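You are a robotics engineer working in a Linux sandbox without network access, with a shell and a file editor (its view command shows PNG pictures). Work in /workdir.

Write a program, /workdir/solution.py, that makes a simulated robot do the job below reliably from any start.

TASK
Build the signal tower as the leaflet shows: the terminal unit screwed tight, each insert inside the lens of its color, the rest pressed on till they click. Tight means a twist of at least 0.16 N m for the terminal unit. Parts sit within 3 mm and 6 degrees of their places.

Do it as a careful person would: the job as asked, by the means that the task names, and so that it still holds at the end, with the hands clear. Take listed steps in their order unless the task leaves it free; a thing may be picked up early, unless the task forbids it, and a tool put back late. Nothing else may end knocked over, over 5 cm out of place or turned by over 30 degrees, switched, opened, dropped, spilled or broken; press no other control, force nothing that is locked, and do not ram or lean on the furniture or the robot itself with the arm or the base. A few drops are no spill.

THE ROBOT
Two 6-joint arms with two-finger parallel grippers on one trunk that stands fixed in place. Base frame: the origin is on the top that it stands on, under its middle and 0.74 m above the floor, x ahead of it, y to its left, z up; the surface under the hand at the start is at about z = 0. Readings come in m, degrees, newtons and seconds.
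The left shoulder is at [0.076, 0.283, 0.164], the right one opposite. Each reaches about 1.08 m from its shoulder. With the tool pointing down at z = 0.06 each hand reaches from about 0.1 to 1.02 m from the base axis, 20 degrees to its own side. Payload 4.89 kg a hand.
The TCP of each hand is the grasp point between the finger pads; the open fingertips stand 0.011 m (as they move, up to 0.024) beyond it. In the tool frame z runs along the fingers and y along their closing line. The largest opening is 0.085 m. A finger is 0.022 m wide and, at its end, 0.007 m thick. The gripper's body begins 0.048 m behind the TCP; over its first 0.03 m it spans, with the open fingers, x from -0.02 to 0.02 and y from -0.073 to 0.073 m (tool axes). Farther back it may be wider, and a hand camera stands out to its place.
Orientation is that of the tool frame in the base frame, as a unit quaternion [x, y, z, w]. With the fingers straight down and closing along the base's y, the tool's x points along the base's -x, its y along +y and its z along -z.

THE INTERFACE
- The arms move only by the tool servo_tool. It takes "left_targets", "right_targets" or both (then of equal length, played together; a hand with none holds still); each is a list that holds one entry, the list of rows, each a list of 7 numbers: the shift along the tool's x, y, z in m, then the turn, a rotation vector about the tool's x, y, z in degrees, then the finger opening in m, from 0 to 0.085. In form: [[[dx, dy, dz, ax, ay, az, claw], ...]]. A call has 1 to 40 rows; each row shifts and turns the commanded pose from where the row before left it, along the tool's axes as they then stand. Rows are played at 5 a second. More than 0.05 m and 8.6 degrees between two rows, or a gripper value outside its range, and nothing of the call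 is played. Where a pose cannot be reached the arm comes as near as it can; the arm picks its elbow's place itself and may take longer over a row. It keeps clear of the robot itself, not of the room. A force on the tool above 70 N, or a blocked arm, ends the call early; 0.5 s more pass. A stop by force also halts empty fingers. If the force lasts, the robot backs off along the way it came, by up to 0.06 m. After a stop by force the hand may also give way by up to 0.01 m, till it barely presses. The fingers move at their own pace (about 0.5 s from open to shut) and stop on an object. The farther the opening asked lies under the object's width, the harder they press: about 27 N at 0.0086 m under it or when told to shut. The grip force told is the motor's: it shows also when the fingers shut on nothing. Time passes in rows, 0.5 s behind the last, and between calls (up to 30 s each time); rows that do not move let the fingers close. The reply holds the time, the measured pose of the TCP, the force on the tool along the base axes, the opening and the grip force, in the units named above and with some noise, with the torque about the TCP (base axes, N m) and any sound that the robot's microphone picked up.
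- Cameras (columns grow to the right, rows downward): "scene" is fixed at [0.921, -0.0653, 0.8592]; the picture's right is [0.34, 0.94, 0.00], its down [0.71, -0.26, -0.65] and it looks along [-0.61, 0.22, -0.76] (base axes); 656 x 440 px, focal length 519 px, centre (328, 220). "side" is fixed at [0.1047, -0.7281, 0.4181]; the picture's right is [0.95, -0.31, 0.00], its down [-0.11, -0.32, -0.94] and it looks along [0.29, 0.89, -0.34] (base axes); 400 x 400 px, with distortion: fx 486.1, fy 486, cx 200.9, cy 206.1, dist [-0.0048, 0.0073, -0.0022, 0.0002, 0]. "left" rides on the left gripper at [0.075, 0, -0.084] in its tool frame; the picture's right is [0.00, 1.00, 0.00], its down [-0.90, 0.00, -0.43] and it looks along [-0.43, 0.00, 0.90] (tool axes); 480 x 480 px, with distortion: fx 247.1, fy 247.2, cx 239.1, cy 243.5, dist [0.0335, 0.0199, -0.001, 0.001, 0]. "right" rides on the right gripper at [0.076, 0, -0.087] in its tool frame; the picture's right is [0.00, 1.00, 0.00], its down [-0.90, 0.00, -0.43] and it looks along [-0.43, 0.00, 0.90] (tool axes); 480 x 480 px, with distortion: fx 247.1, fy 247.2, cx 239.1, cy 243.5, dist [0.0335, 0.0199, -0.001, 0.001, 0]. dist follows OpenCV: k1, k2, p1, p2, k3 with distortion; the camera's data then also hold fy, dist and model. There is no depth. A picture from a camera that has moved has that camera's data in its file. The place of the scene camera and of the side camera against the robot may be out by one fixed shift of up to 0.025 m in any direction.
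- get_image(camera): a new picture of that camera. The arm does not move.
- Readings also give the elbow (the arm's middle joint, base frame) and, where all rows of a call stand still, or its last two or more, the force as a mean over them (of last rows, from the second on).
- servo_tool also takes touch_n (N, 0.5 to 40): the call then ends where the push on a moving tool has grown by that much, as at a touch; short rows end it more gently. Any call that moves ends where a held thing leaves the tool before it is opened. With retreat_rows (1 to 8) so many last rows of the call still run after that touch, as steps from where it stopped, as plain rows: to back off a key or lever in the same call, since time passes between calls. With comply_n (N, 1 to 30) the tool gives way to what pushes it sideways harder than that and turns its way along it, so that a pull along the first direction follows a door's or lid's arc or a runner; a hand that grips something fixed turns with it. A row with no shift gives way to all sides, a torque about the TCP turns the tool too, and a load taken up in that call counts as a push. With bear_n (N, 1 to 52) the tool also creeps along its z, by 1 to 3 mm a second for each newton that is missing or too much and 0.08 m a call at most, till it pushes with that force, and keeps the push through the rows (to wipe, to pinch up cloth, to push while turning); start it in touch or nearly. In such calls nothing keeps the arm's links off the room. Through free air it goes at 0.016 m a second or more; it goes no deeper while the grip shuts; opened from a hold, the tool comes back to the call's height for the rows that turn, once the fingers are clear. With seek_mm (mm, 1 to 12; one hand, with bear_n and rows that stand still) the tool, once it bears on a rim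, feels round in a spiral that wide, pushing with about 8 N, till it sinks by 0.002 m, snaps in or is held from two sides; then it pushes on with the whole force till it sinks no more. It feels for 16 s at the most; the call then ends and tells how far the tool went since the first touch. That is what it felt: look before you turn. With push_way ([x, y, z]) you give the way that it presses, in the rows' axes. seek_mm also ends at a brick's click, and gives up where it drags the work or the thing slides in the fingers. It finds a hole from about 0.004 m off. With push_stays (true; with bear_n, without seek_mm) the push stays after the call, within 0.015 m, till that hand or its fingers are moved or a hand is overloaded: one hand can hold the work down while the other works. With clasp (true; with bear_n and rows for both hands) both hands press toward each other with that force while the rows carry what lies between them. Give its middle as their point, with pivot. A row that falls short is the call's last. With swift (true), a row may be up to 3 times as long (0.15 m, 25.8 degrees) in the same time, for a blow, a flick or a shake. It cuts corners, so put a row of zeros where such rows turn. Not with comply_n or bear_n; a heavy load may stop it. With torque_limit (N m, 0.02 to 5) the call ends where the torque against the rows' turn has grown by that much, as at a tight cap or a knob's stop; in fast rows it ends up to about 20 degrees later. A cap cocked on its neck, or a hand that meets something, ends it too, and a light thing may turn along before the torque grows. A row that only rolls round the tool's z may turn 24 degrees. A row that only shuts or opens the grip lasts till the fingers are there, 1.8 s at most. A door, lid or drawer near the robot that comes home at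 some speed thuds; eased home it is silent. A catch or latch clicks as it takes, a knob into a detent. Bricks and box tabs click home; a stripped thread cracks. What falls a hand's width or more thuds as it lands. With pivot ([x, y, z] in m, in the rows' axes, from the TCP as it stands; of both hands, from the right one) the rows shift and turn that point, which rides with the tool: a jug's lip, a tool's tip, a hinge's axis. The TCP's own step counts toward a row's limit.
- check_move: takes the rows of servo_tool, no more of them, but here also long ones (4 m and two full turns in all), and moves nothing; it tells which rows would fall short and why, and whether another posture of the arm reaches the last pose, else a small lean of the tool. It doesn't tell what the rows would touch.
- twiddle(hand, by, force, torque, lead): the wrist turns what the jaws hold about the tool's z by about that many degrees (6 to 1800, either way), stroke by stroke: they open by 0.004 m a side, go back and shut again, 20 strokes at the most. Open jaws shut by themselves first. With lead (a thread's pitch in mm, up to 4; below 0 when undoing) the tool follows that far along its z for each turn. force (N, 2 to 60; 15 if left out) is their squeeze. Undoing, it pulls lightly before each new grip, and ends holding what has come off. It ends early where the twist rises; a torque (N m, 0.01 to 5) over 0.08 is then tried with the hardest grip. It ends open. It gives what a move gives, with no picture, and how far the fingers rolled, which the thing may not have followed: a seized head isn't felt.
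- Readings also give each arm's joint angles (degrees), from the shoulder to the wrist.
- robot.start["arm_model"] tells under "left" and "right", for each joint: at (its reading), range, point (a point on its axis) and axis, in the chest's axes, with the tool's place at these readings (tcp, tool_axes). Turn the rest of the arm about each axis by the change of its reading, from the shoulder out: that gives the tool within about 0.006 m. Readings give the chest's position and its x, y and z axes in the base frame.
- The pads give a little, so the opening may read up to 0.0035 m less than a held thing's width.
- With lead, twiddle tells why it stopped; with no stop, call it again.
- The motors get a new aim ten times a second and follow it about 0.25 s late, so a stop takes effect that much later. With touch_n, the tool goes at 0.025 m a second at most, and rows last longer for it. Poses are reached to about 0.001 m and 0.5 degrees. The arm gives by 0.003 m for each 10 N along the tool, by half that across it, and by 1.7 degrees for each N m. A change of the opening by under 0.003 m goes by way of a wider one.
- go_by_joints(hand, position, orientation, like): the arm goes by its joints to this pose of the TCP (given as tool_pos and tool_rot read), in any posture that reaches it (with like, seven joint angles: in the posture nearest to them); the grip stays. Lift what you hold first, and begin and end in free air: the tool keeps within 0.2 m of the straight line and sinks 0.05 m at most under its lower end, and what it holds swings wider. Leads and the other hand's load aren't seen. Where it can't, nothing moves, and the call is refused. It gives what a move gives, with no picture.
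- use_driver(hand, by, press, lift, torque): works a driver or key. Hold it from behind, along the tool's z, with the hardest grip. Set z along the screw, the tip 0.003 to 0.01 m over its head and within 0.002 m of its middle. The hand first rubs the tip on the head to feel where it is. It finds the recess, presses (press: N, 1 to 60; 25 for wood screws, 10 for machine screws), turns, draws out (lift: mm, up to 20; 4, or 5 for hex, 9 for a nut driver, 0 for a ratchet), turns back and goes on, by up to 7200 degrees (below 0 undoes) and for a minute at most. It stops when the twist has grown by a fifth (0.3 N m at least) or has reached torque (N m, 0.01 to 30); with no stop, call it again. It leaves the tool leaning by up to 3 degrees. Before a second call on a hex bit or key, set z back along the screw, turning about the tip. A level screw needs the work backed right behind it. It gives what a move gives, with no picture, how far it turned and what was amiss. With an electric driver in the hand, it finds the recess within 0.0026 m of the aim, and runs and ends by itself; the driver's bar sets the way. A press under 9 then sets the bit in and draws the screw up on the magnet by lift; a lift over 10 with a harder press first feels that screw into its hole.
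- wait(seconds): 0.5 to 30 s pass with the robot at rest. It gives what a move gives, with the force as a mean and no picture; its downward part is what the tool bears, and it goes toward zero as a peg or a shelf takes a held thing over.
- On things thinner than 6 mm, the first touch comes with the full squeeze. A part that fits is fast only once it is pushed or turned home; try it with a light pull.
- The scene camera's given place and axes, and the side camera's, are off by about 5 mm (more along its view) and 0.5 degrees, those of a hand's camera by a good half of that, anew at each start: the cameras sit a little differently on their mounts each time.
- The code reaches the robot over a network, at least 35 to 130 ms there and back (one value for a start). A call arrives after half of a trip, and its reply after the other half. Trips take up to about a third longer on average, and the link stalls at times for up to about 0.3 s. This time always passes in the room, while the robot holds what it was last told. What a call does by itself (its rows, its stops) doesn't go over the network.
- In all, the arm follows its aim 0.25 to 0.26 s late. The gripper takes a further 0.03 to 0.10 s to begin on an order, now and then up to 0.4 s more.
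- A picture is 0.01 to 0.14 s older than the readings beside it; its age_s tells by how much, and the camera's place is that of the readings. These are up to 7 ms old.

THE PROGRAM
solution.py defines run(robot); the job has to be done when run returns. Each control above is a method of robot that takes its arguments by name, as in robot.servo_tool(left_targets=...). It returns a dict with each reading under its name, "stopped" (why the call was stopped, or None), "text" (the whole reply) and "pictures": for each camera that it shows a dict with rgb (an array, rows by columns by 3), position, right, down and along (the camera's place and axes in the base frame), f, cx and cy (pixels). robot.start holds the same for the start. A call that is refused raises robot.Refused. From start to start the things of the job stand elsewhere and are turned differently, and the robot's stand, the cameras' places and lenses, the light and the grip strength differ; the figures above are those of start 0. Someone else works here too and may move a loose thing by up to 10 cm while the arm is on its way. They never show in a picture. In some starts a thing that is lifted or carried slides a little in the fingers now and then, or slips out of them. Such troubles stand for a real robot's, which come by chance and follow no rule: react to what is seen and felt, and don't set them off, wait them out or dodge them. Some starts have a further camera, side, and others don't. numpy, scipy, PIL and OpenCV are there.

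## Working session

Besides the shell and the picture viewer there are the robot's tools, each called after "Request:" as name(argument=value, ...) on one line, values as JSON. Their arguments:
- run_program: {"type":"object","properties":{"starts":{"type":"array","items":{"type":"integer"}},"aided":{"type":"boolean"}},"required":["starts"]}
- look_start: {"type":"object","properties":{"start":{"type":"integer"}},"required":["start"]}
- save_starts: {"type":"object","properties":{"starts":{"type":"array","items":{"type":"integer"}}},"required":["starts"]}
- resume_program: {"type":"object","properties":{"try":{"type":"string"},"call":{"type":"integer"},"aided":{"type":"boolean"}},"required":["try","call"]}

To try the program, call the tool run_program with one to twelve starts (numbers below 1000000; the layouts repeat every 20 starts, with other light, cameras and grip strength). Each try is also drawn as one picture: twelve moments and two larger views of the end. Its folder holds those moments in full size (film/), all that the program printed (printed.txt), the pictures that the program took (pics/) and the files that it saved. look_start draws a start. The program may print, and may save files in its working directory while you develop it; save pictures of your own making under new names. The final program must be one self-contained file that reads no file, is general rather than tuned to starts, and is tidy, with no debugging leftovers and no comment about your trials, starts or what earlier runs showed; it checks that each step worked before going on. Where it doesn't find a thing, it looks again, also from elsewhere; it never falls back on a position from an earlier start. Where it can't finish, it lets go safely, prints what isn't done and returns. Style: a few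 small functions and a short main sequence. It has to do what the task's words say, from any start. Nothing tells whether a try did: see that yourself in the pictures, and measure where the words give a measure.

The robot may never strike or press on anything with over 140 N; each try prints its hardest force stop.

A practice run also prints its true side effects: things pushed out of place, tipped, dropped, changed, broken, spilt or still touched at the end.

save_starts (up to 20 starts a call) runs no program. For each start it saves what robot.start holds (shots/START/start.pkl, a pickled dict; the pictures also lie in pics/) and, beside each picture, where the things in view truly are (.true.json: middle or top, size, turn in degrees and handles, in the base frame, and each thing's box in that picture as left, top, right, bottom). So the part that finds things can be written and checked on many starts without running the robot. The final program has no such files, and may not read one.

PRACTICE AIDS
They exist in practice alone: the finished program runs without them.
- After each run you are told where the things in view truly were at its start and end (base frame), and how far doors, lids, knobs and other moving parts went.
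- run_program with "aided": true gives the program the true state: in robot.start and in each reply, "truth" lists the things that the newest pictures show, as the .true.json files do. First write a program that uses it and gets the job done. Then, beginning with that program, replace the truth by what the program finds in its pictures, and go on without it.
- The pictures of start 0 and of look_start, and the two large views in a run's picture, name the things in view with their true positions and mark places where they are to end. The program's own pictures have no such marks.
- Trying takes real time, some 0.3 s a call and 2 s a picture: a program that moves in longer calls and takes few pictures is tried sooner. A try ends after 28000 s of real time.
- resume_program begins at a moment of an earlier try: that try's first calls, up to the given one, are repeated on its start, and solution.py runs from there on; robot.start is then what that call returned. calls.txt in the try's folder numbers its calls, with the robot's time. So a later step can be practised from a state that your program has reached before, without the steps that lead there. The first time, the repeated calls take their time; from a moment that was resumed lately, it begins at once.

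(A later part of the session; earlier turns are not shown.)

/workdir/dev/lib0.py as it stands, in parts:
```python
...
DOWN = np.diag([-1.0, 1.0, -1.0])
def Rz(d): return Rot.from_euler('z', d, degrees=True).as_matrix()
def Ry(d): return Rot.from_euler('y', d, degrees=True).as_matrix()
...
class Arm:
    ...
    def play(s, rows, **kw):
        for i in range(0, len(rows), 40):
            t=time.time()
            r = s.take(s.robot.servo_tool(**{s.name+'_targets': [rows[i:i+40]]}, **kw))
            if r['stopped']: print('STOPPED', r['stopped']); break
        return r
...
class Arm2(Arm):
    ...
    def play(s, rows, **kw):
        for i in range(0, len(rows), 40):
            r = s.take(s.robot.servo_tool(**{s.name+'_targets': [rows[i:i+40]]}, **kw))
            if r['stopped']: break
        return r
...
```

View /workdir/tmp/a.png

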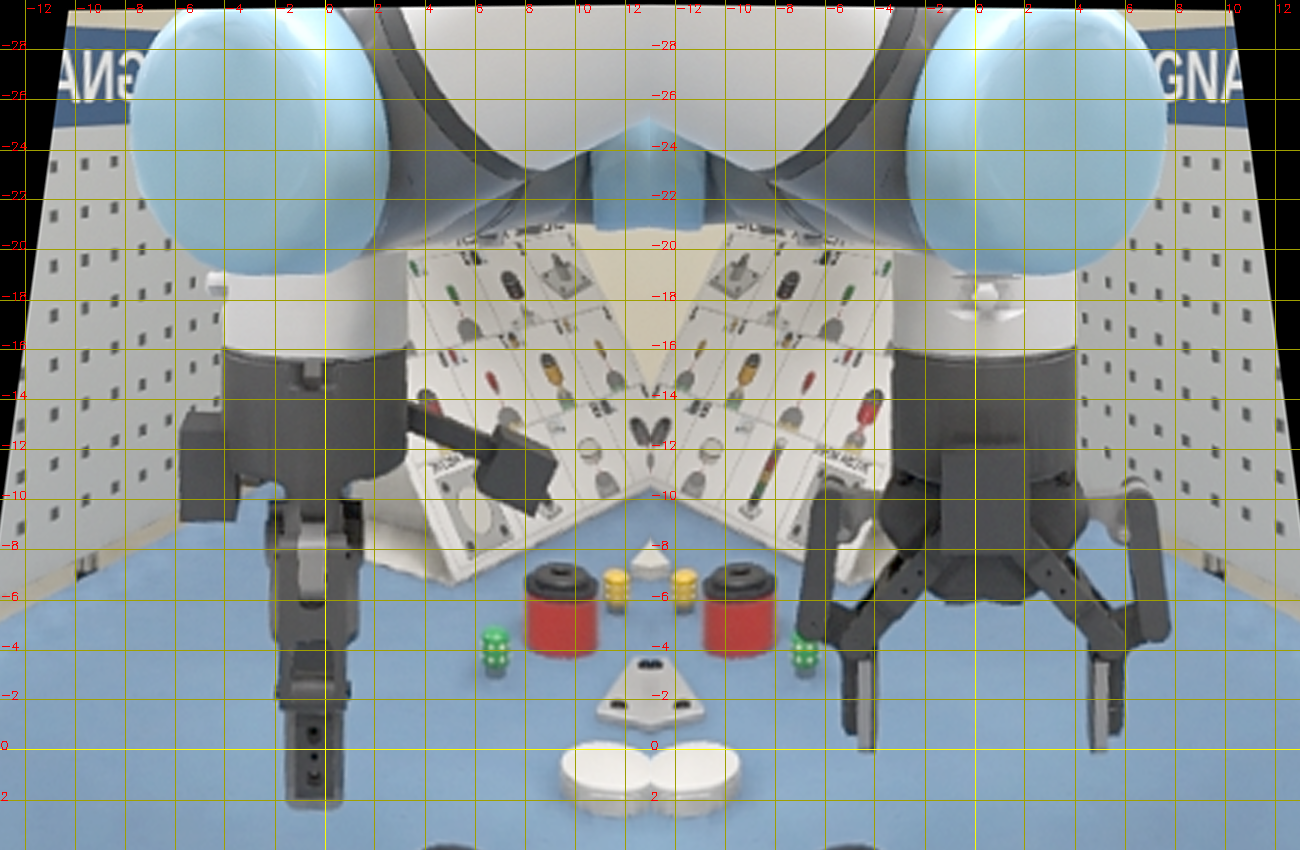

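```bash
cd /workdir && cat dev/lib0.py > solution.py; cat >> solution.py <<'EOF'

CAM = np.array([0.075,0,-0.084])
def run(robot):
    L = Arm(robot, 'left'); Rr = Arm(robot,'right')
    log=[]
    def path(A, poses):
        rows=[]; p0,R0=A.p,A.R
        for p,R in poses:
            p=np.array(p,float); rows+=A.rows(p,R,p0=p0,R0=R0); p0,R0=p,R
        r=A.play(rows)
        if np.linalg.norm(A.p-p0)>0.01: print('short',A.name,p0,A.p,r['text'][-200:])
    def arc(A,s,a0,a1,r=0.38,z=0.38):
        return [([0.06+r*np.cos(np.radians(a)), s*0.42+r*np.sin(np.radians(a)), z], Rz(a)@DOWN) for a in np.linspace(a0,a1,int(abs(a1-a0)/20)+2)]
    def pic(A,tag):
        r=robot.get_image(camera=A.name)
        log.append(dict(tag=tag,hand=A.name,pic=r['pictures'][A.name],read={k:v for k,v in A.last.items() if k not in('pictures',)},truth=r.get('truth')))
    for A in (L,Rr): path(A,[([A.p[0],A.p[1],0.38],DOWN)])
    path(Rr,arc(Rr,-1,0,-145))
    for A,s in ((L,1),(Rr,-1)):
        for p,yaw,tilt in (([0.36,0.3,0.42],0,12),([0.36,0.0,0.42],0,12),([0.36,-0.3,0.42],0,12),([0.25,-0.25,0.38],-90,0),([0.25,0.05,0.38],-90,0)):
            path(A,[([p[0],p[1]*s,p[2]],Rz(yaw*s)@Ry(-tilt)@DOWN)]); pic(A,'survey')
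        if s==1:
            path(L,arc(L,1,-30,145)); path(Rr,arc(Rr,-1,-145,0))
    pickle.dump(log,open('log.pkl','wb'))
EOF
```

```text
(no output)
```

Request:
run_program(starts=[0,1,2,3,4,5,6,7,8,9], aided=true)

```text
start 0: the program ran to its end; ended at 48 s after 25 calls; force stops 0; side effects: none; picture: runs/012_start0/film.png
truly, at the start (base frame, m): led insert middle [0.435, 0.139, 0.016], turned 86.0 degrees; led insert middle [0.392, 0.283, 0.016], turned -23.0 degrees; led insert middle [0.345, 0.268, 0.016], turned -13.0 degrees; terminal unit middle [0.137, 0.122, 0.022], turned -35.0 degrees; lens module middle [0.434, -0.265, 0.026], turned -169.0 degrees; lens module middle [0.338, -0.165, 0.026], turned 75.0 degrees; lens module middle [0.412, 0.212, 0.026], turned 38.0 degrees; buzzer middle [0.265, 0.322, 0.019], turned -108.0 degrees; top cap middle [0.323, 0.027, 0.01], turned -7.0 degrees; leaflet middle [0.569, 0.498, 0.133], turned -78.0 degrees; lamp stand middle [0.38, 0.44, 0.006], turned -90.0 degrees
truly, at the end (base frame, m): led insert middle [0.435, 0.139, 0.016], turned 86.0 degrees; led insert middle [0.392, 0.283, 0.016], turned -23.0 degrees; led insert middle [0.345, 0.268, 0.016], turned -13.0 degrees; terminal unit middle [0.137, 0.122, 0.022], turned -35.0 degrees; lens module middle [0.434, -0.265, 0.026], turned -169.0 degrees; lens module middle [0.338, -0.165, 0.026], turned 75.0 degrees; lens module middle [0.412, 0.212, 0.026], turned 38.0 degrees; buzzer middle [0.265, 0.322, 0.019], turned -108.0 degrees; top cap middle [0.323, 0.027, 0.01], turned -7.0 degrees

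start 1: the program ran to its end; ended at 46 s after 25 calls; force stops 0; side effects: none; picture: runs/012_start1/film.png
truly, at the start (base frame, m): led insert middle [0.262, -0.115, 0.016], turned -2.0 degrees; led insert middle [0.019, 0.251, 0.016], turned 77.0 degrees; terminal unit middle [0.307, 0.091, 0.022], turned 112.0 degrees; lens module middle [0.174, -0.097, 0.026], turned -168.0 degrees; lens module middle [0.307, -0.17, 0.026], turned -4.0 degrees; lens module middle [0.216, -0.406, 0.026], turned 8.0 degrees; buzzer middle [0.138, 0.154, 0.019], turned -29.0 degrees; top cap middle [0.496, -0.172, 0.01], turned -175.0 degrees; leaflet middle [0.478, 0.32, 0.133], turned -90.0 degrees; lamp stand middle [0.33, 0.29, 0.006], turned -90.0 degrees
truly, at the end (base frame, m): led insert middle [0.262, -0.115, 0.016], turned -2.0 degrees; led insert middle [0.257, 0.269, 0.016], turned -162.0 degrees; led insert middle [0.019, 0.251, 0.016], turned 77.0 degrees; terminal unit middle [0.307, 0.091, 0.022], turned 112.0 degrees; lens module middle [0.174, -0.097, 0.026], turned -168.0 degrees; lens module middle [0.307, -0.17, 0.026], turned -4.0 degrees; lens module middle [0.216, -0.406, 0.026], turned 8.0 degrees; buzzer middle [0.138, 0.154, 0.019], turned -29.0 degrees; top cap middle [0.496, -0.172, 0.01], turned -175.0 degrees

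start 2: the program ran to its end; ended at 45 s after 25 calls; force stops 0; side effects: none; picture: runs/012_start2/film.png
truly, at the start (base frame, m): led insert middle [0.412, 0.259, 0.016], turned 92.0 degrees; led insert middle [0.229, 0.345, 0.016], turned -141.0 degrees; led insert middle [0.248, 0.048, 0.016], turned -134.0 degrees; terminal unit middle [0.389, -0.01, 0.022], turned 57.0 degrees; lens module middle [0.399, -0.314, 0.026], turned -89.0 degrees; lens module middle [0.158, -0.124, 0.026], turned -55.0 degrees; lens module middle [0.163, -0.229, 0.026], turned 68.0 degrees; buzzer middle [0.067, 0.225, 0.019], turned 80.0 degrees; top cap middle [0.316, -0.269, 0.01], turned -89.0 degrees; leaflet middle [0.582, 0.124, 0.133], turned -96.0 degrees
truly, at the end (base frame, m): led insert middle [0.412, 0.259, 0.016], turned 92.0 degrees; led insert middle [0.229, 0.345, 0.016], turned -141.0 degrees; led insert middle [0.248, 0.048, 0.016], turned -134.0 degrees; terminal unit middle [0.389, -0.01, 0.022], turned 57.0 degrees; lens module middle [0.399, -0.314, 0.026], turned -89.0 degrees; lens module middle [0.158, -0.124, 0.026], turned -55.0 degrees; lens module middle [0.163, -0.229, 0.026], turned 68.0 degrees; buzzer middle [0.067, 0.225, 0.019], turned 80.0 degrees; top cap middle [0.316, -0.269, 0.01], turned -89.0 degrees

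start 3: the program ran to its end; ended at 46 s after 25 calls; force stops 0; side effects: none; picture: runs/012_start3/film.png
truly, at the start (base frame, m): led insert middle [0.324, 0.145, 0.016], turned -176.0 degrees; led insert middle [0.226, -0.024, 0.016], turned 20.0 degrees; led insert middle [0.435, -0.024, 0.016], turned 9.0 degrees; terminal unit middle [0.352, -0.152, 0.022], turned -8.0 degrees; lens module middle [0.476, -0.188, 0.026], turned 46.0 degrees; lens module middle [0.439, -0.395, 0.026], turned -172.0 degrees; lens module middle [0.364, 0.076, 0.026], turned 2.0 degrees; buzzer middle [0.181, 0.233, 0.019], turned 32.0 degrees; top cap middle [0.074, -0.194, 0.01], turned -178.0 degrees; leaflet middle [0.609, 0.286, 0.133], turned -92.0 degrees; lamp stand middle [0.38, 0.24, 0.006], turned -90.0 degrees
truly, at the end (base frame, m): led insert middle [0.324, 0.145, 0.016], turned -176.0 degrees; led insert middle [0.226, -0.024, 0.016], turned 20.0 degrees; led insert middle [0.435, -0.024, 0.016], turned 9.0 degrees; terminal unit middle [0.352, -0.152, 0.022], turned -8.0 degrees; lens module middle [0.476, -0.188, 0.026], turned 46.0 degrees; lens module middle [0.439, -0.395, 0.026], turned -172.0 degrees; lens module middle [0.364, 0.076, 0.026], turned 2.0 degrees; buzzer middle [0.181, 0.233, 0.019], turned 32.0 degrees; top cap middle [0.074, -0.194, 0.01], turned -178.0 degrees

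start 4: the program ran to its end; ended at 48 s after 25 calls; force stops 0; side effects: none; picture: runs/012_start4/film.png
truly, at the start (base frame, m): led insert middle [0.236, 0.052, 0.016], turned -176.0 degrees; led insert middle [0.431, 0.243, 0.016], turned 96.0 degrees; led insert middle [0.253, 0.226, 0.016], turned 95.0 degrees; terminal unit middle [0.35, 0.072, 0.022], turned -14.0 degrees; lens module middle [0.3, -0.3, 0.026], turned -170.0 degrees; lens module middle [0.187, -0.099, 0.026], turned 38.0 degrees; lens module middle [0.366, -0.185, 0.026], turned 2.0 degrees; buzzer middle [0.15, 0.144, 0.019], turned -89.0 degrees; top cap middle [0.466, -0.225, 0.01], turned 113.0 degrees; leaflet middle [0.584, 0.199, 0.133], turned -86.0 degrees; lamp stand middle [0.38, 0.24, 0.006], turned -90.0 degrees
truly, at the end (base frame, m): led insert middle [0.236, 0.052, 0.016], turned -176.0 degrees; led insert middle [0.431, 0.243, 0.016], turned 96.0 degrees; led insert middle [0.253, 0.226, 0.016], turned 95.0 degrees; terminal unit middle [0.35, 0.072, 0.022], turned -14.0 degrees; lens module middle [0.3, -0.3, 0.026], turned -170.0 degrees; lens module middle [0.187, -0.099, 0.026], turned 38.0 degrees; lens module middle [0.366, -0.185, 0.026], turned 2.0 degrees; buzzer middle [0.15, 0.144, 0.019], turned -89.0 degrees; top cap middle [0.466, -0.225, 0.01], turned 113.0 degrees

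start 5: the program ran to its end; ended at 45 s after 25 calls; force stops 0; side effects: none; picture: runs/012_start5/film.png
truly, at the start (base frame, m): led insert middle [0.229, 0.103, 0.016], turned 45.0 degrees; led insert middle [0.191, 0.339, 0.016], turned -136.0 degrees; led insert middle [0.224, 0.419, 0.016], turned 34.0 degrees; terminal unit middle [0.154, 0.215, 0.022], turned -113.0 degrees; lens module middle [0.356, -0.31, 0.026], turned -148.0 degrees; lens module middle [0.057, -0.097, 0.026], turned 153.0 degrees; lens module middle [0.284, -0.146, 0.026], turned -70.0 degrees; buzzer middle [0.111, 0.032, 0.019], turned 76.0 degrees; top cap middle [0.136, -0.31, 0.01], turned -107.0 degrees; leaflet middle [0.539, 0.169, 0.133], turned -81.0 degrees
truly, at the end (base frame, m): led insert middle [0.229, 0.103, 0.016], turned 45.0 degrees; led insert middle [0.191, 0.339, 0.016], turned -136.0 degrees; led insert middle [0.224, 0.419, 0.016], turned 34.0 degrees; terminal unit middle [0.154, 0.215, 0.022], turned -113.0 degrees; lens module middle [0.356, -0.31, 0.026], turned -148.0 degrees; lens module middle [0.057, -0.097, 0.026], turned 153.0 degrees; lens module middle [0.284, -0.146, 0.026], turned -70.0 degrees; buzzer middle [0.111, 0.032, 0.019], turned 76.0 degrees; top cap middle [0.136, -0.31, 0.01], turned -107.0 degrees

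start 6: the program ran to its end; ended at 47 s after 25 calls; force stops 0; side effects: none; picture: runs/012_start6/film.png
truly, at the start (base frame, m): led insert middle [0.088, 0.197, 0.016], turned 100.0 degrees; led insert middle [0.195, 0.13, 0.016], turned -62.0 degrees; led insert middle [0.366, 0.07, 0.016], turned -111.0 degrees; terminal unit middle [0.269, -0.051, 0.022], turned -93.0 degrees; lens module middle [0.168, -0.016, 0.026], turned 72.0 degrees; lens module middle [0.347, -0.2, 0.026], turned 43.0 degrees; lens module middle [0.427, -0.033, 0.026], turned 166.0 degrees; buzzer middle [0.253, 0.263, 0.019], turned 109.0 degrees; top cap middle [0.167, -0.111, 0.01], turned 71.0 degrees; leaflet middle [0.571, 0.334, 0.133], turned -74.0 degrees; lamp stand middle [0.33, 0.34, 0.006], turned -90.0 degrees
truly, at the end (base frame, m): led insert middle [0.088, 0.197, 0.016], turned 100.0 degrees; led insert middle [0.195, 0.13, 0.016], turned -62.0 degrees; led insert middle [0.366, 0.07, 0.016], turned -111.0 degrees; terminal unit middle [0.269, -0.051, 0.022], turned -93.0 degrees; lens module middle [0.168, -0.016, 0.026], turned 72.0 degrees; lens module middle [0.347, -0.2, 0.026], turned 43.0 degrees; lens module middle [0.427, -0.033, 0.026], turned 166.0 degrees; buzzer middle [0.253, 0.263, 0.019], turned 109.0 degrees; top cap middle [0.167, -0.111, 0.01], turned 71.0 degrees

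start 7: the program ran to its end; ended at 46 s after 25 calls; force stops 0; side effects: none; picture: runs/012_start7/film.png
truly, at the start (base frame, m): led insert middle [0.264, 0.149, 0.016], turned 69.0 degrees; led insert middle [0.179, 0.335, 0.016], turned 35.0 degrees; led insert middle [0.31, 0.181, 0.016], turned 137.0 degrees; terminal unit middle [0.437, 0.007, 0.022], turned 88.0 degrees; lens module middle [0.358, -0.147, 0.026], turned -42.0 degrees; lens module middle [0.164, -0.026, 0.026], turned 62.0 degrees; lens module middle [0.277, -0.311, 0.026], turned 37.0 degrees; buzzer middle [0.466, 0.133, 0.019], turned -106.0 degrees; top cap middle [0.461, -0.073, 0.01], turned -114.0 degrees; leaflet middle [0.66, 0.309, 0.133], turned -93.0 degrees; lamp stand middle [0.38, 0.34, 0.006], turned -90.0 degrees
truly, at the end (base frame, m): led insert middle [0.264, 0.149, 0.016], turned 69.0 degrees; led insert middle [0.179, 0.335, 0.016], turned 35.0 degrees; led insert middle [0.31, 0.181, 0.016], turned 137.0 degrees; terminal unit middle [0.437, 0.007, 0.022], turned 88.0 degrees; lens module middle [0.358, -0.147, 0.026], turned -42.0 degrees; lens module middle [0.164, -0.026, 0.026], turned 62.0 degrees; lens module middle [0.277, -0.311, 0.026], turned 37.0 degrees; buzzer middle [0.466, 0.133, 0.019], turned -106.0 degrees; top cap middle [0.461, -0.073, 0.01], turned -114.0 degrees

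start 8: the program ran to its end; ended at 46 s after 25 calls; force stops 0; side effects: none; picture: runs/012_start8/film.png
truly, at the start (base frame, m): led insert middle [0.025, 0.269, 0.016], turned -28.0 degrees; led insert middle [0.172, 0.145, 0.016], turned 29.0 degrees; led insert middle [0.328, 0.082, 0.016], turned -131.0 degrees; terminal unit middle [0.104, -0.101, 0.022], turned -38.0 degrees; lens module middle [0.125, -0.247, 0.026], turned 65.0 degrees; lens module middle [0.449, -0.236, 0.026], turned -11.0 degrees; lens module middle [0.272, -0.138, 0.026], turned 36.0 degrees; buzzer middle [0.316, 0.459, 0.019], turned 132.0 degrees; top cap middle [0.346, -0.43, 0.01], turned 150.0 degrees; leaflet middle [0.552, 0.304, 0.133], turned -80.0 degrees; lamp stand middle [0.33, 0.29, 0.006], turned -90.0 degrees
truly, at the end (base frame, m): led insert middle [0.025, 0.269, 0.016], turned -28.0 degrees; led insert middle [0.172, 0.145, 0.016], turned 29.0 degrees; led insert middle [0.328, 0.082, 0.016], turned -131.0 degrees; terminal unit middle [0.104, -0.101, 0.022], turned -38.0 degrees; lens module middle [0.125, -0.247, 0.026], turned 65.0 degrees; lens module middle [0.449, -0.236, 0.026], turned -11.0 degrees; lens module middle [0.272, -0.138, 0.026], turned 36.0 degrees; buzzer middle [0.316, 0.459, 0.019], turned 132.0 degrees; top cap middle [0.346, -0.43, 0.01], turned 150.0 degrees

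start 9: the program ran to its end; ended at 48 s after 25 calls; force stops 0; side effects: none; picture: runs/012_start9/film.png
truly, at the start (base frame, m): led insert middle [0.307, 0.036, 0.01], turned 10.0 degrees; led insert middle [0.381, 0.2, 0.016], turned 155.0 degrees; led insert middle [0.45, 0.083, 0.016], turned 90.0 degrees; terminal unit middle [0.241, -0.109, 0.022], turned -51.0 degrees; lens module middle [0.299, 0.221, 0.026], turned 6.0 degrees; lens module middle [0.381, -0.065, 0.026], turned -77.0 degrees; lens module middle [0.501, -0.095, 0.026], turned -21.0 degrees; buzzer middle [0.511, 0.139, 0.019], turned 101.0 degrees; top cap middle [0.369, -0.24, 0.01], turned 157.0 degrees; leaflet middle [0.565, 0.412, 0.133], turned -89.0 degrees; lamp stand middle [0.33, 0.39, 0.006], turned -90.0 degrees
truly, at the end (base frame, m): led insert middle [0.307, 0.036, 0.01], turned 10.0 degrees; led insert middle [0.381, 0.2, 0.016], turned 155.0 degrees; led insert middle [0.45, 0.083, 0.016], turned 90.0 degrees; terminal unit middle [0.241, -0.109, 0.022], turned -51.0 degrees; lens module middle [0.299, 0.221, 0.026], turned 6.0 degrees; lens module middle [0.381, -0.065, 0.026], turned -77.0 degrees; lens module middle [0.501, -0.095, 0.026], turned -21.0 degrees; buzzer middle [0.511, 0.139, 0.019], turned 101.0 degrees; top cap middle [0.369, -0.24, 0.01], turned 157.0 degrees
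```

```bash
cd /workdir; ls runs; ls runs/012_start0
```

```text
002_start0
003_start0
004_start0
005_start0
006_start0
007_start0
008_start0
009_start0
010_start0
011_start0
012_start0
012_start1
012_start2
012_start3
012_start4
012_start5
012_start6
012_start7
012_start8
012_start9
calls.txt
film
film.png
log.pkl
pics
printed.txt
solution.py
```

```bash
cd /workdir && ls && ls runs dev tmp && cat dev/lib0.py && cat dev/cam.py && cat runs/012_start0/solution.py
```

```text
dev
pics
runs
shots
solution.py
start0
tmp
dev:
ba.py
cam.py
lib0.py
mont.py
ov.py

runs:
002_start0
003_start0
004_start0
005_start0
006_start0
007_start0
008_start0
009_start0
010_start0
011_start0
012_start0
012_start1
012_start2
012_start3
012_start4
012_start5
012_start6
012_start7
012_start8
012_start9

tmp:
a.png
delta0.npy
layouts.txt
scenes0.png
scenes1.png
scenes2.png
scenes3.png
import time, pickle, json
import numpy as np, cv2
from scipy.spatial.transform import Rotation as Rot

DOWN = np.diag([-1.0, 1.0, -1.0])
def Rz(d): return Rot.from_euler('z', d, degrees=True).as_matrix()
def Ry(d): return Rot.from_euler('y', d, degrees=True).as_matrix()
def Rx(d): return Rot.from_euler('x', d, degrees=True).as_matrix()

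class Arm:
    def __init__(s, robot, name):
        s.robot, s.name = robot, name
        s.take(robot.start); s.claw = min(0.085, robot.start[name+'_width'])
    def take(s, r):
        s.last = r
        s.p = np.array(r[s.name+'_tool_pos']); s.R = Rot.from_quat(r[s.name+'_tool_rot']).as_matrix()
        return r
    def rows(s, p, R, step=0.045, turn=8.0, p0=None, R0=None):
        p0 = s.p if p0 is None else p0; R0 = s.R if R0 is None else R0
        rv = Rot.from_matrix(R0.T @ R).as_rotvec(degrees=True)
        n = max(1, int(np.ceil(max(np.linalg.norm(p-p0)/step, np.linalg.norm(rv)/turn))))
        out = []
        for i in range(n):
            Ri = R0 @ Rot.from_rotvec(rv*i/n, degrees=True).as_matrix()
            out.append([*map(float, Ri.T @ (p-p0)/n), *map(float, rv/n), float(s.claw)])
        return out
    def play(s, rows, **kw):
        for i in range(0, len(rows), 40):
            t=time.time()
            r = s.take(s.robot.servo_tool(**{s.name+'_targets': [rows[i:i+40]]}, **kw))
            if r['stopped']: print('STOPPED', r['stopped']); break
        return r
    def go(s, p, R=None, step=0.045, turn=8.0, **kw):
        p = np.array(p, float); R = s.R if R is None else R
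        r = s.play(s.rows(p, R, step, turn), **kw)
        print(f"go {s.name} t={r['t']} -> {np.round(p,4)} err {np.round((s.p-p)*1000,1)} ang {np.degrees(Rot.from_matrix(R.T@s.R).magnitude()):.2f} F {r[s.name+'_ft_force']} q {r[s.name+'_joint angles']} pics {list(r['pictures'])}")
        return r
    def grip(s, w):
        s.claw = w
        return s.play([[0,0,0,0,0,0,w]])

class Arm2(Arm):
    """keeps the commanded pose"""
    def __init__(s, robot, name):
        super().__init__(robot, name); s.cp, s.cR = s.p.copy(), s.R.copy()
    def sync(s): s.cp, s.cR = s.p.copy(), s.R.copy()
    def show(s, tag, r):
        n=s.name
        extra=[l for l in r['text'].split('\n') if not l.startswith(('t:','left_','right_','chest','left joints','right joints'))]
        print(f"{tag} t={r['t']} p={np.round(s.p*1000,1).tolist()} ang {np.degrees(Rot.from_matrix(s.cR.T@s.R).magnitude()):.2f} F={r[n+'_ft_force']} T={r[n+'_wrist_torque']} w={r[n+'_width']} g={r[n+'_finger_force']} q7={r[n+'_joint angles'][6]}", (r['stopped'] or '')[:60], [e for e in extra if e!=r['stopped']] or '')
        return r
    def play(s, rows, **kw):
        for i in range(0, len(rows), 40):
            r = s.take(s.robot.servo_tool(**{s.name+'_targets': [rows[i:i+40]]}, **kw))
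            if r['stopped']: break
        return r
    def go(s, p, R=None, step=0.045, turn=8.0, still=0, quiet=False, **kw):
        p = np.array(p, float); R = s.cR if R is None else R; p0=s.cp
        r = s.play(s.rows(p, R, step, turn, s.cp, s.cR)+[[0,0,0,0,0,0,s.claw]]*still, **kw)
        s.cp, s.cR = p, R
        if not quiet: s.show(f'go err={np.round((s.p-p)*1000,1).tolist()}', r)
        if r['stopped'] or kw:
            d=p-p0; d/=max(np.linalg.norm(d),1e-9); s.cp=p0+d*((s.p-p0)@d)
        return r
    def grip(s, w):
        s.claw = w
        return s.show('grip', s.play([[0,0,0,0,0,0,w]]))
    def pic(s): return s.robot.get_image(camera=s.name)
import json, numpy as np, cv2
from scipy.spatial.transform import Rotation as Rot
def load(f):
    d=json.load(open(f[:-4]+'.json')); d['rgb']=cv2.imread(f)[:,:,::-1].copy(); return d
class Cam:
    def __init__(s,d,delta=np.zeros(6)):
        A=np.array([d['right'],d['down'],d['along']],float).T
        U,_,V=np.linalg.svd(A); A=U@V
        s.p=np.array(d['position'])+A@delta[:3]; s.R=A@Rot.from_rotvec(delta[3:]).as_matrix()
        s.K=np.array([[d['f'],0,d['cx']],[0,d.get('fy',d['f']),d['cy']],[0,0,1.]]); s.D=np.array(d.get('dist',[0]*5),float); s.rgb=d['rgb']
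    def proj(s,P):
        Q=(np.asarray(P,float).reshape(-1,3)-s.p)@s.R
        return cv2.projectPoints(Q,np.zeros(3),np.zeros(3),s.K,s.D)[0].reshape(-1,2)
    def ray(s,uv):
        n=cv2.undistortPoints(np.asarray(uv,float).reshape(-1,1,2),s.K,s.D).reshape(-1,2)
        return np.c_[n,np.ones(len(n))]@s.R.T
    def onz(s,uv,z):
        r=s.ray(uv); return s.p+r*((z-s.p[2])/r[:,2])[:,None]
import time, pickle, json
import numpy as np, cv2
from scipy.spatial.transform import Rotation as Rot

DOWN = np.diag([-1.0, 1.0, -1.0])
def Rz(d): return Rot.from_euler('z', d, degrees=True).as_matrix()
def Ry(d): return Rot.from_euler('y', d, degrees=True).as_matrix()
def Rx(d): return Rot.from_euler('x', d, degrees=True).as_matrix()

class Arm:
    def __init__(s, robot, name):
        s.robot, s.name = robot, name
        s.take(robot.start); s.claw = min(0.085, robot.start[name+'_width'])
    def take(s, r):
        s.last = r
        s.p = np.array(r[s.name+'_tool_pos']); s.R = Rot.from_quat(r[s.name+'_tool_rot']).as_matrix()
        return r
    def rows(s, p, R, step=0.045, turn=8.0, p0=None, R0=None):
        p0 = s.p if p0 is None else p0; R0 = s.R if R0 is None else R0
        rv = Rot.from_matrix(R0.T @ R).as_rotvec(degrees=True)
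        n = max(1, int(np.ceil(max(np.linalg.norm(p-p0)/step, np.linalg.norm(rv)/turn))))
        out = []
        for i in range(n):
            Ri = R0 @ Rot.from_rotvec(rv*i/n, degrees=True).as_matrix()
            out.append([*map(float, Ri.T @ (p-p0)/n), *map(float, rv/n), float(s.claw)])
        return out
    def play(s, rows, **kw):
        for i in range(0, len(rows), 40):
            t=time.time()
            r = s.take(s.robot.servo_tool(**{s.name+'_targets': [rows[i:i+40]]}, **kw))
            if r['stopped']: print('STOPPED', r['stopped']); break
        return r
    def go(s, p, R=None, step=0.045, turn=8.0, **kw):
        p = np.array(p, float); R = s.R if R is None else R
        r = s.play(s.rows(p, R, step, turn), **kw)
        print(f"go {s.name} t={r['t']} -> {np.round(p,4)} err {np.round((s.p-p)*1000,1)} ang {np.degrees(Rot.from_matrix(R.T@s.R).magnitude()):.2f} F {r[s.name+'_ft_force']} q {r[s.name+'_joint angles']} pics {list(r['pictures'])}")
        return r
    def grip(s, w):
        s.claw = w
        return s.play([[0,0,0,0,0,0,w]])

class Arm2(Arm):
    """keeps the commanded pose"""
    def __init__(s, robot, name):
        super().__init__(robot, name); s.cp, s.cR = s.p.copy(), s.R.copy()
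    def sync(s): s.cp, s.cR = s.p.copy(), s.R.copy()
    def show(s, tag, r):
        n=s.name
        extra=[l for l in r['text'].split('\n') if not l.startswith(('t:','left_','right_','chest','left joints','right joints'))]
        print(f"{tag} t={r['t']} p={np.round(s.p*1000,1).tolist()} ang {np.degrees(Rot.from_matrix(s.cR.T@s.R).magnitude()):.2f} F={r[n+'_ft_force']} T={r[n+'_wrist_torque']} w={r[n+'_width']} g={r[n+'_finger_force']} q7={r[n+'_joint angles'][6]}", (r['stopped'] or '')[:60], [e for e in extra if e!=r['stopped']] or '')
        return r
    def play(s, rows, **kw):
        for i in range(0, len(rows), 40):
            r = s.take(s.robot.servo_tool(**{s.name+'_targets': [rows[i:i+40]]}, **kw))
            if r['stopped']: break
        return r
    def go(s, p, R=None, step=0.045, turn=8.0, still=0, quiet=False, **kw):
        p = np.array(p, float); R = s.cR if R is None else R; p0=s.cp
        r = s.play(s.rows(p, R, step, turn, s.cp, s.cR)+[[0,0,0,0,0,0,s.claw]]*still, **kw)
        s.cp, s.cR = p, R
        if not quiet: s.show(f'go err={np.round((s.p-p)*1000,1).tolist()}', r)
        if r['stopped'] or kw:
            d=p-p0; d/=max(np.linalg.norm(d),1e-9); s.cp=p0+d*((s.p-p0)@d)
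        return r
    def grip(s, w):
        s.claw = w
        return s.show('grip', s.play([[0,0,0,0,0,0,w]]))
    def pic(s): return s.robot.get_image(camera=s.name)

CAM = np.array([0.075,0,-0.084])
def run(robot):
    L = Arm(robot, 'left'); Rr = Arm(robot,'right')
    log=[]
    def path(A, poses):
        rows=[]; p0,R0=A.p,A.R
        for p,R in poses:
            p=np.array(p,float); rows+=A.rows(p,R,p0=p0,R0=R0); p0,R0=p,R
        r=A.play(rows)
        if np.linalg.norm(A.p-p0)>0.01: print('short',A.name,p0,A.p,r['text'][-200:])
    def arc(A,s,a0,a1,r=0.38,z=0.38):
        return [([0.06+r*np.cos(np.radians(a)), s*0.42+r*np.sin(np.radians(a)), z], Rz(a)@DOWN) for a in np.linspace(a0,a1,int(abs(a1-a0)/20)+2)]
    def pic(A,tag):
        r=robot.get_image(camera=A.name)
        log.append(dict(tag=tag,hand=A.name,pic=r['pictures'][A.name],read={k:v for k,v in A.last.items() if k not in('pictures',)},truth=r.get('truth')))
    for A in (L,Rr): path(A,[([A.p[0],A.p[1],0.38],DOWN)])
    path(Rr,arc(Rr,-1,0,-145))
    for A,s in ((L,1),(Rr,-1)):
        for p,yaw,tilt in (([0.36,0.3,0.42],0,12),([0.36,0.0,0.42],0,12),([0.36,-0.3,0.42],0,12),([0.25,-0.25,0.38],-90,0),([0.25,0.05,0.38],-90,0)):
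            path(A,[([p[0],p[1]*s,p[2]],Rz(yaw*s)@Ry(-tilt)@DOWN)]); pic(A,'survey')
        if s==1:
            path(L,arc(L,1,-30,145)); path(Rr,arc(Rr,-1,-145,0))
    pickle.dump(log,open('log.pkl','wb'))
```

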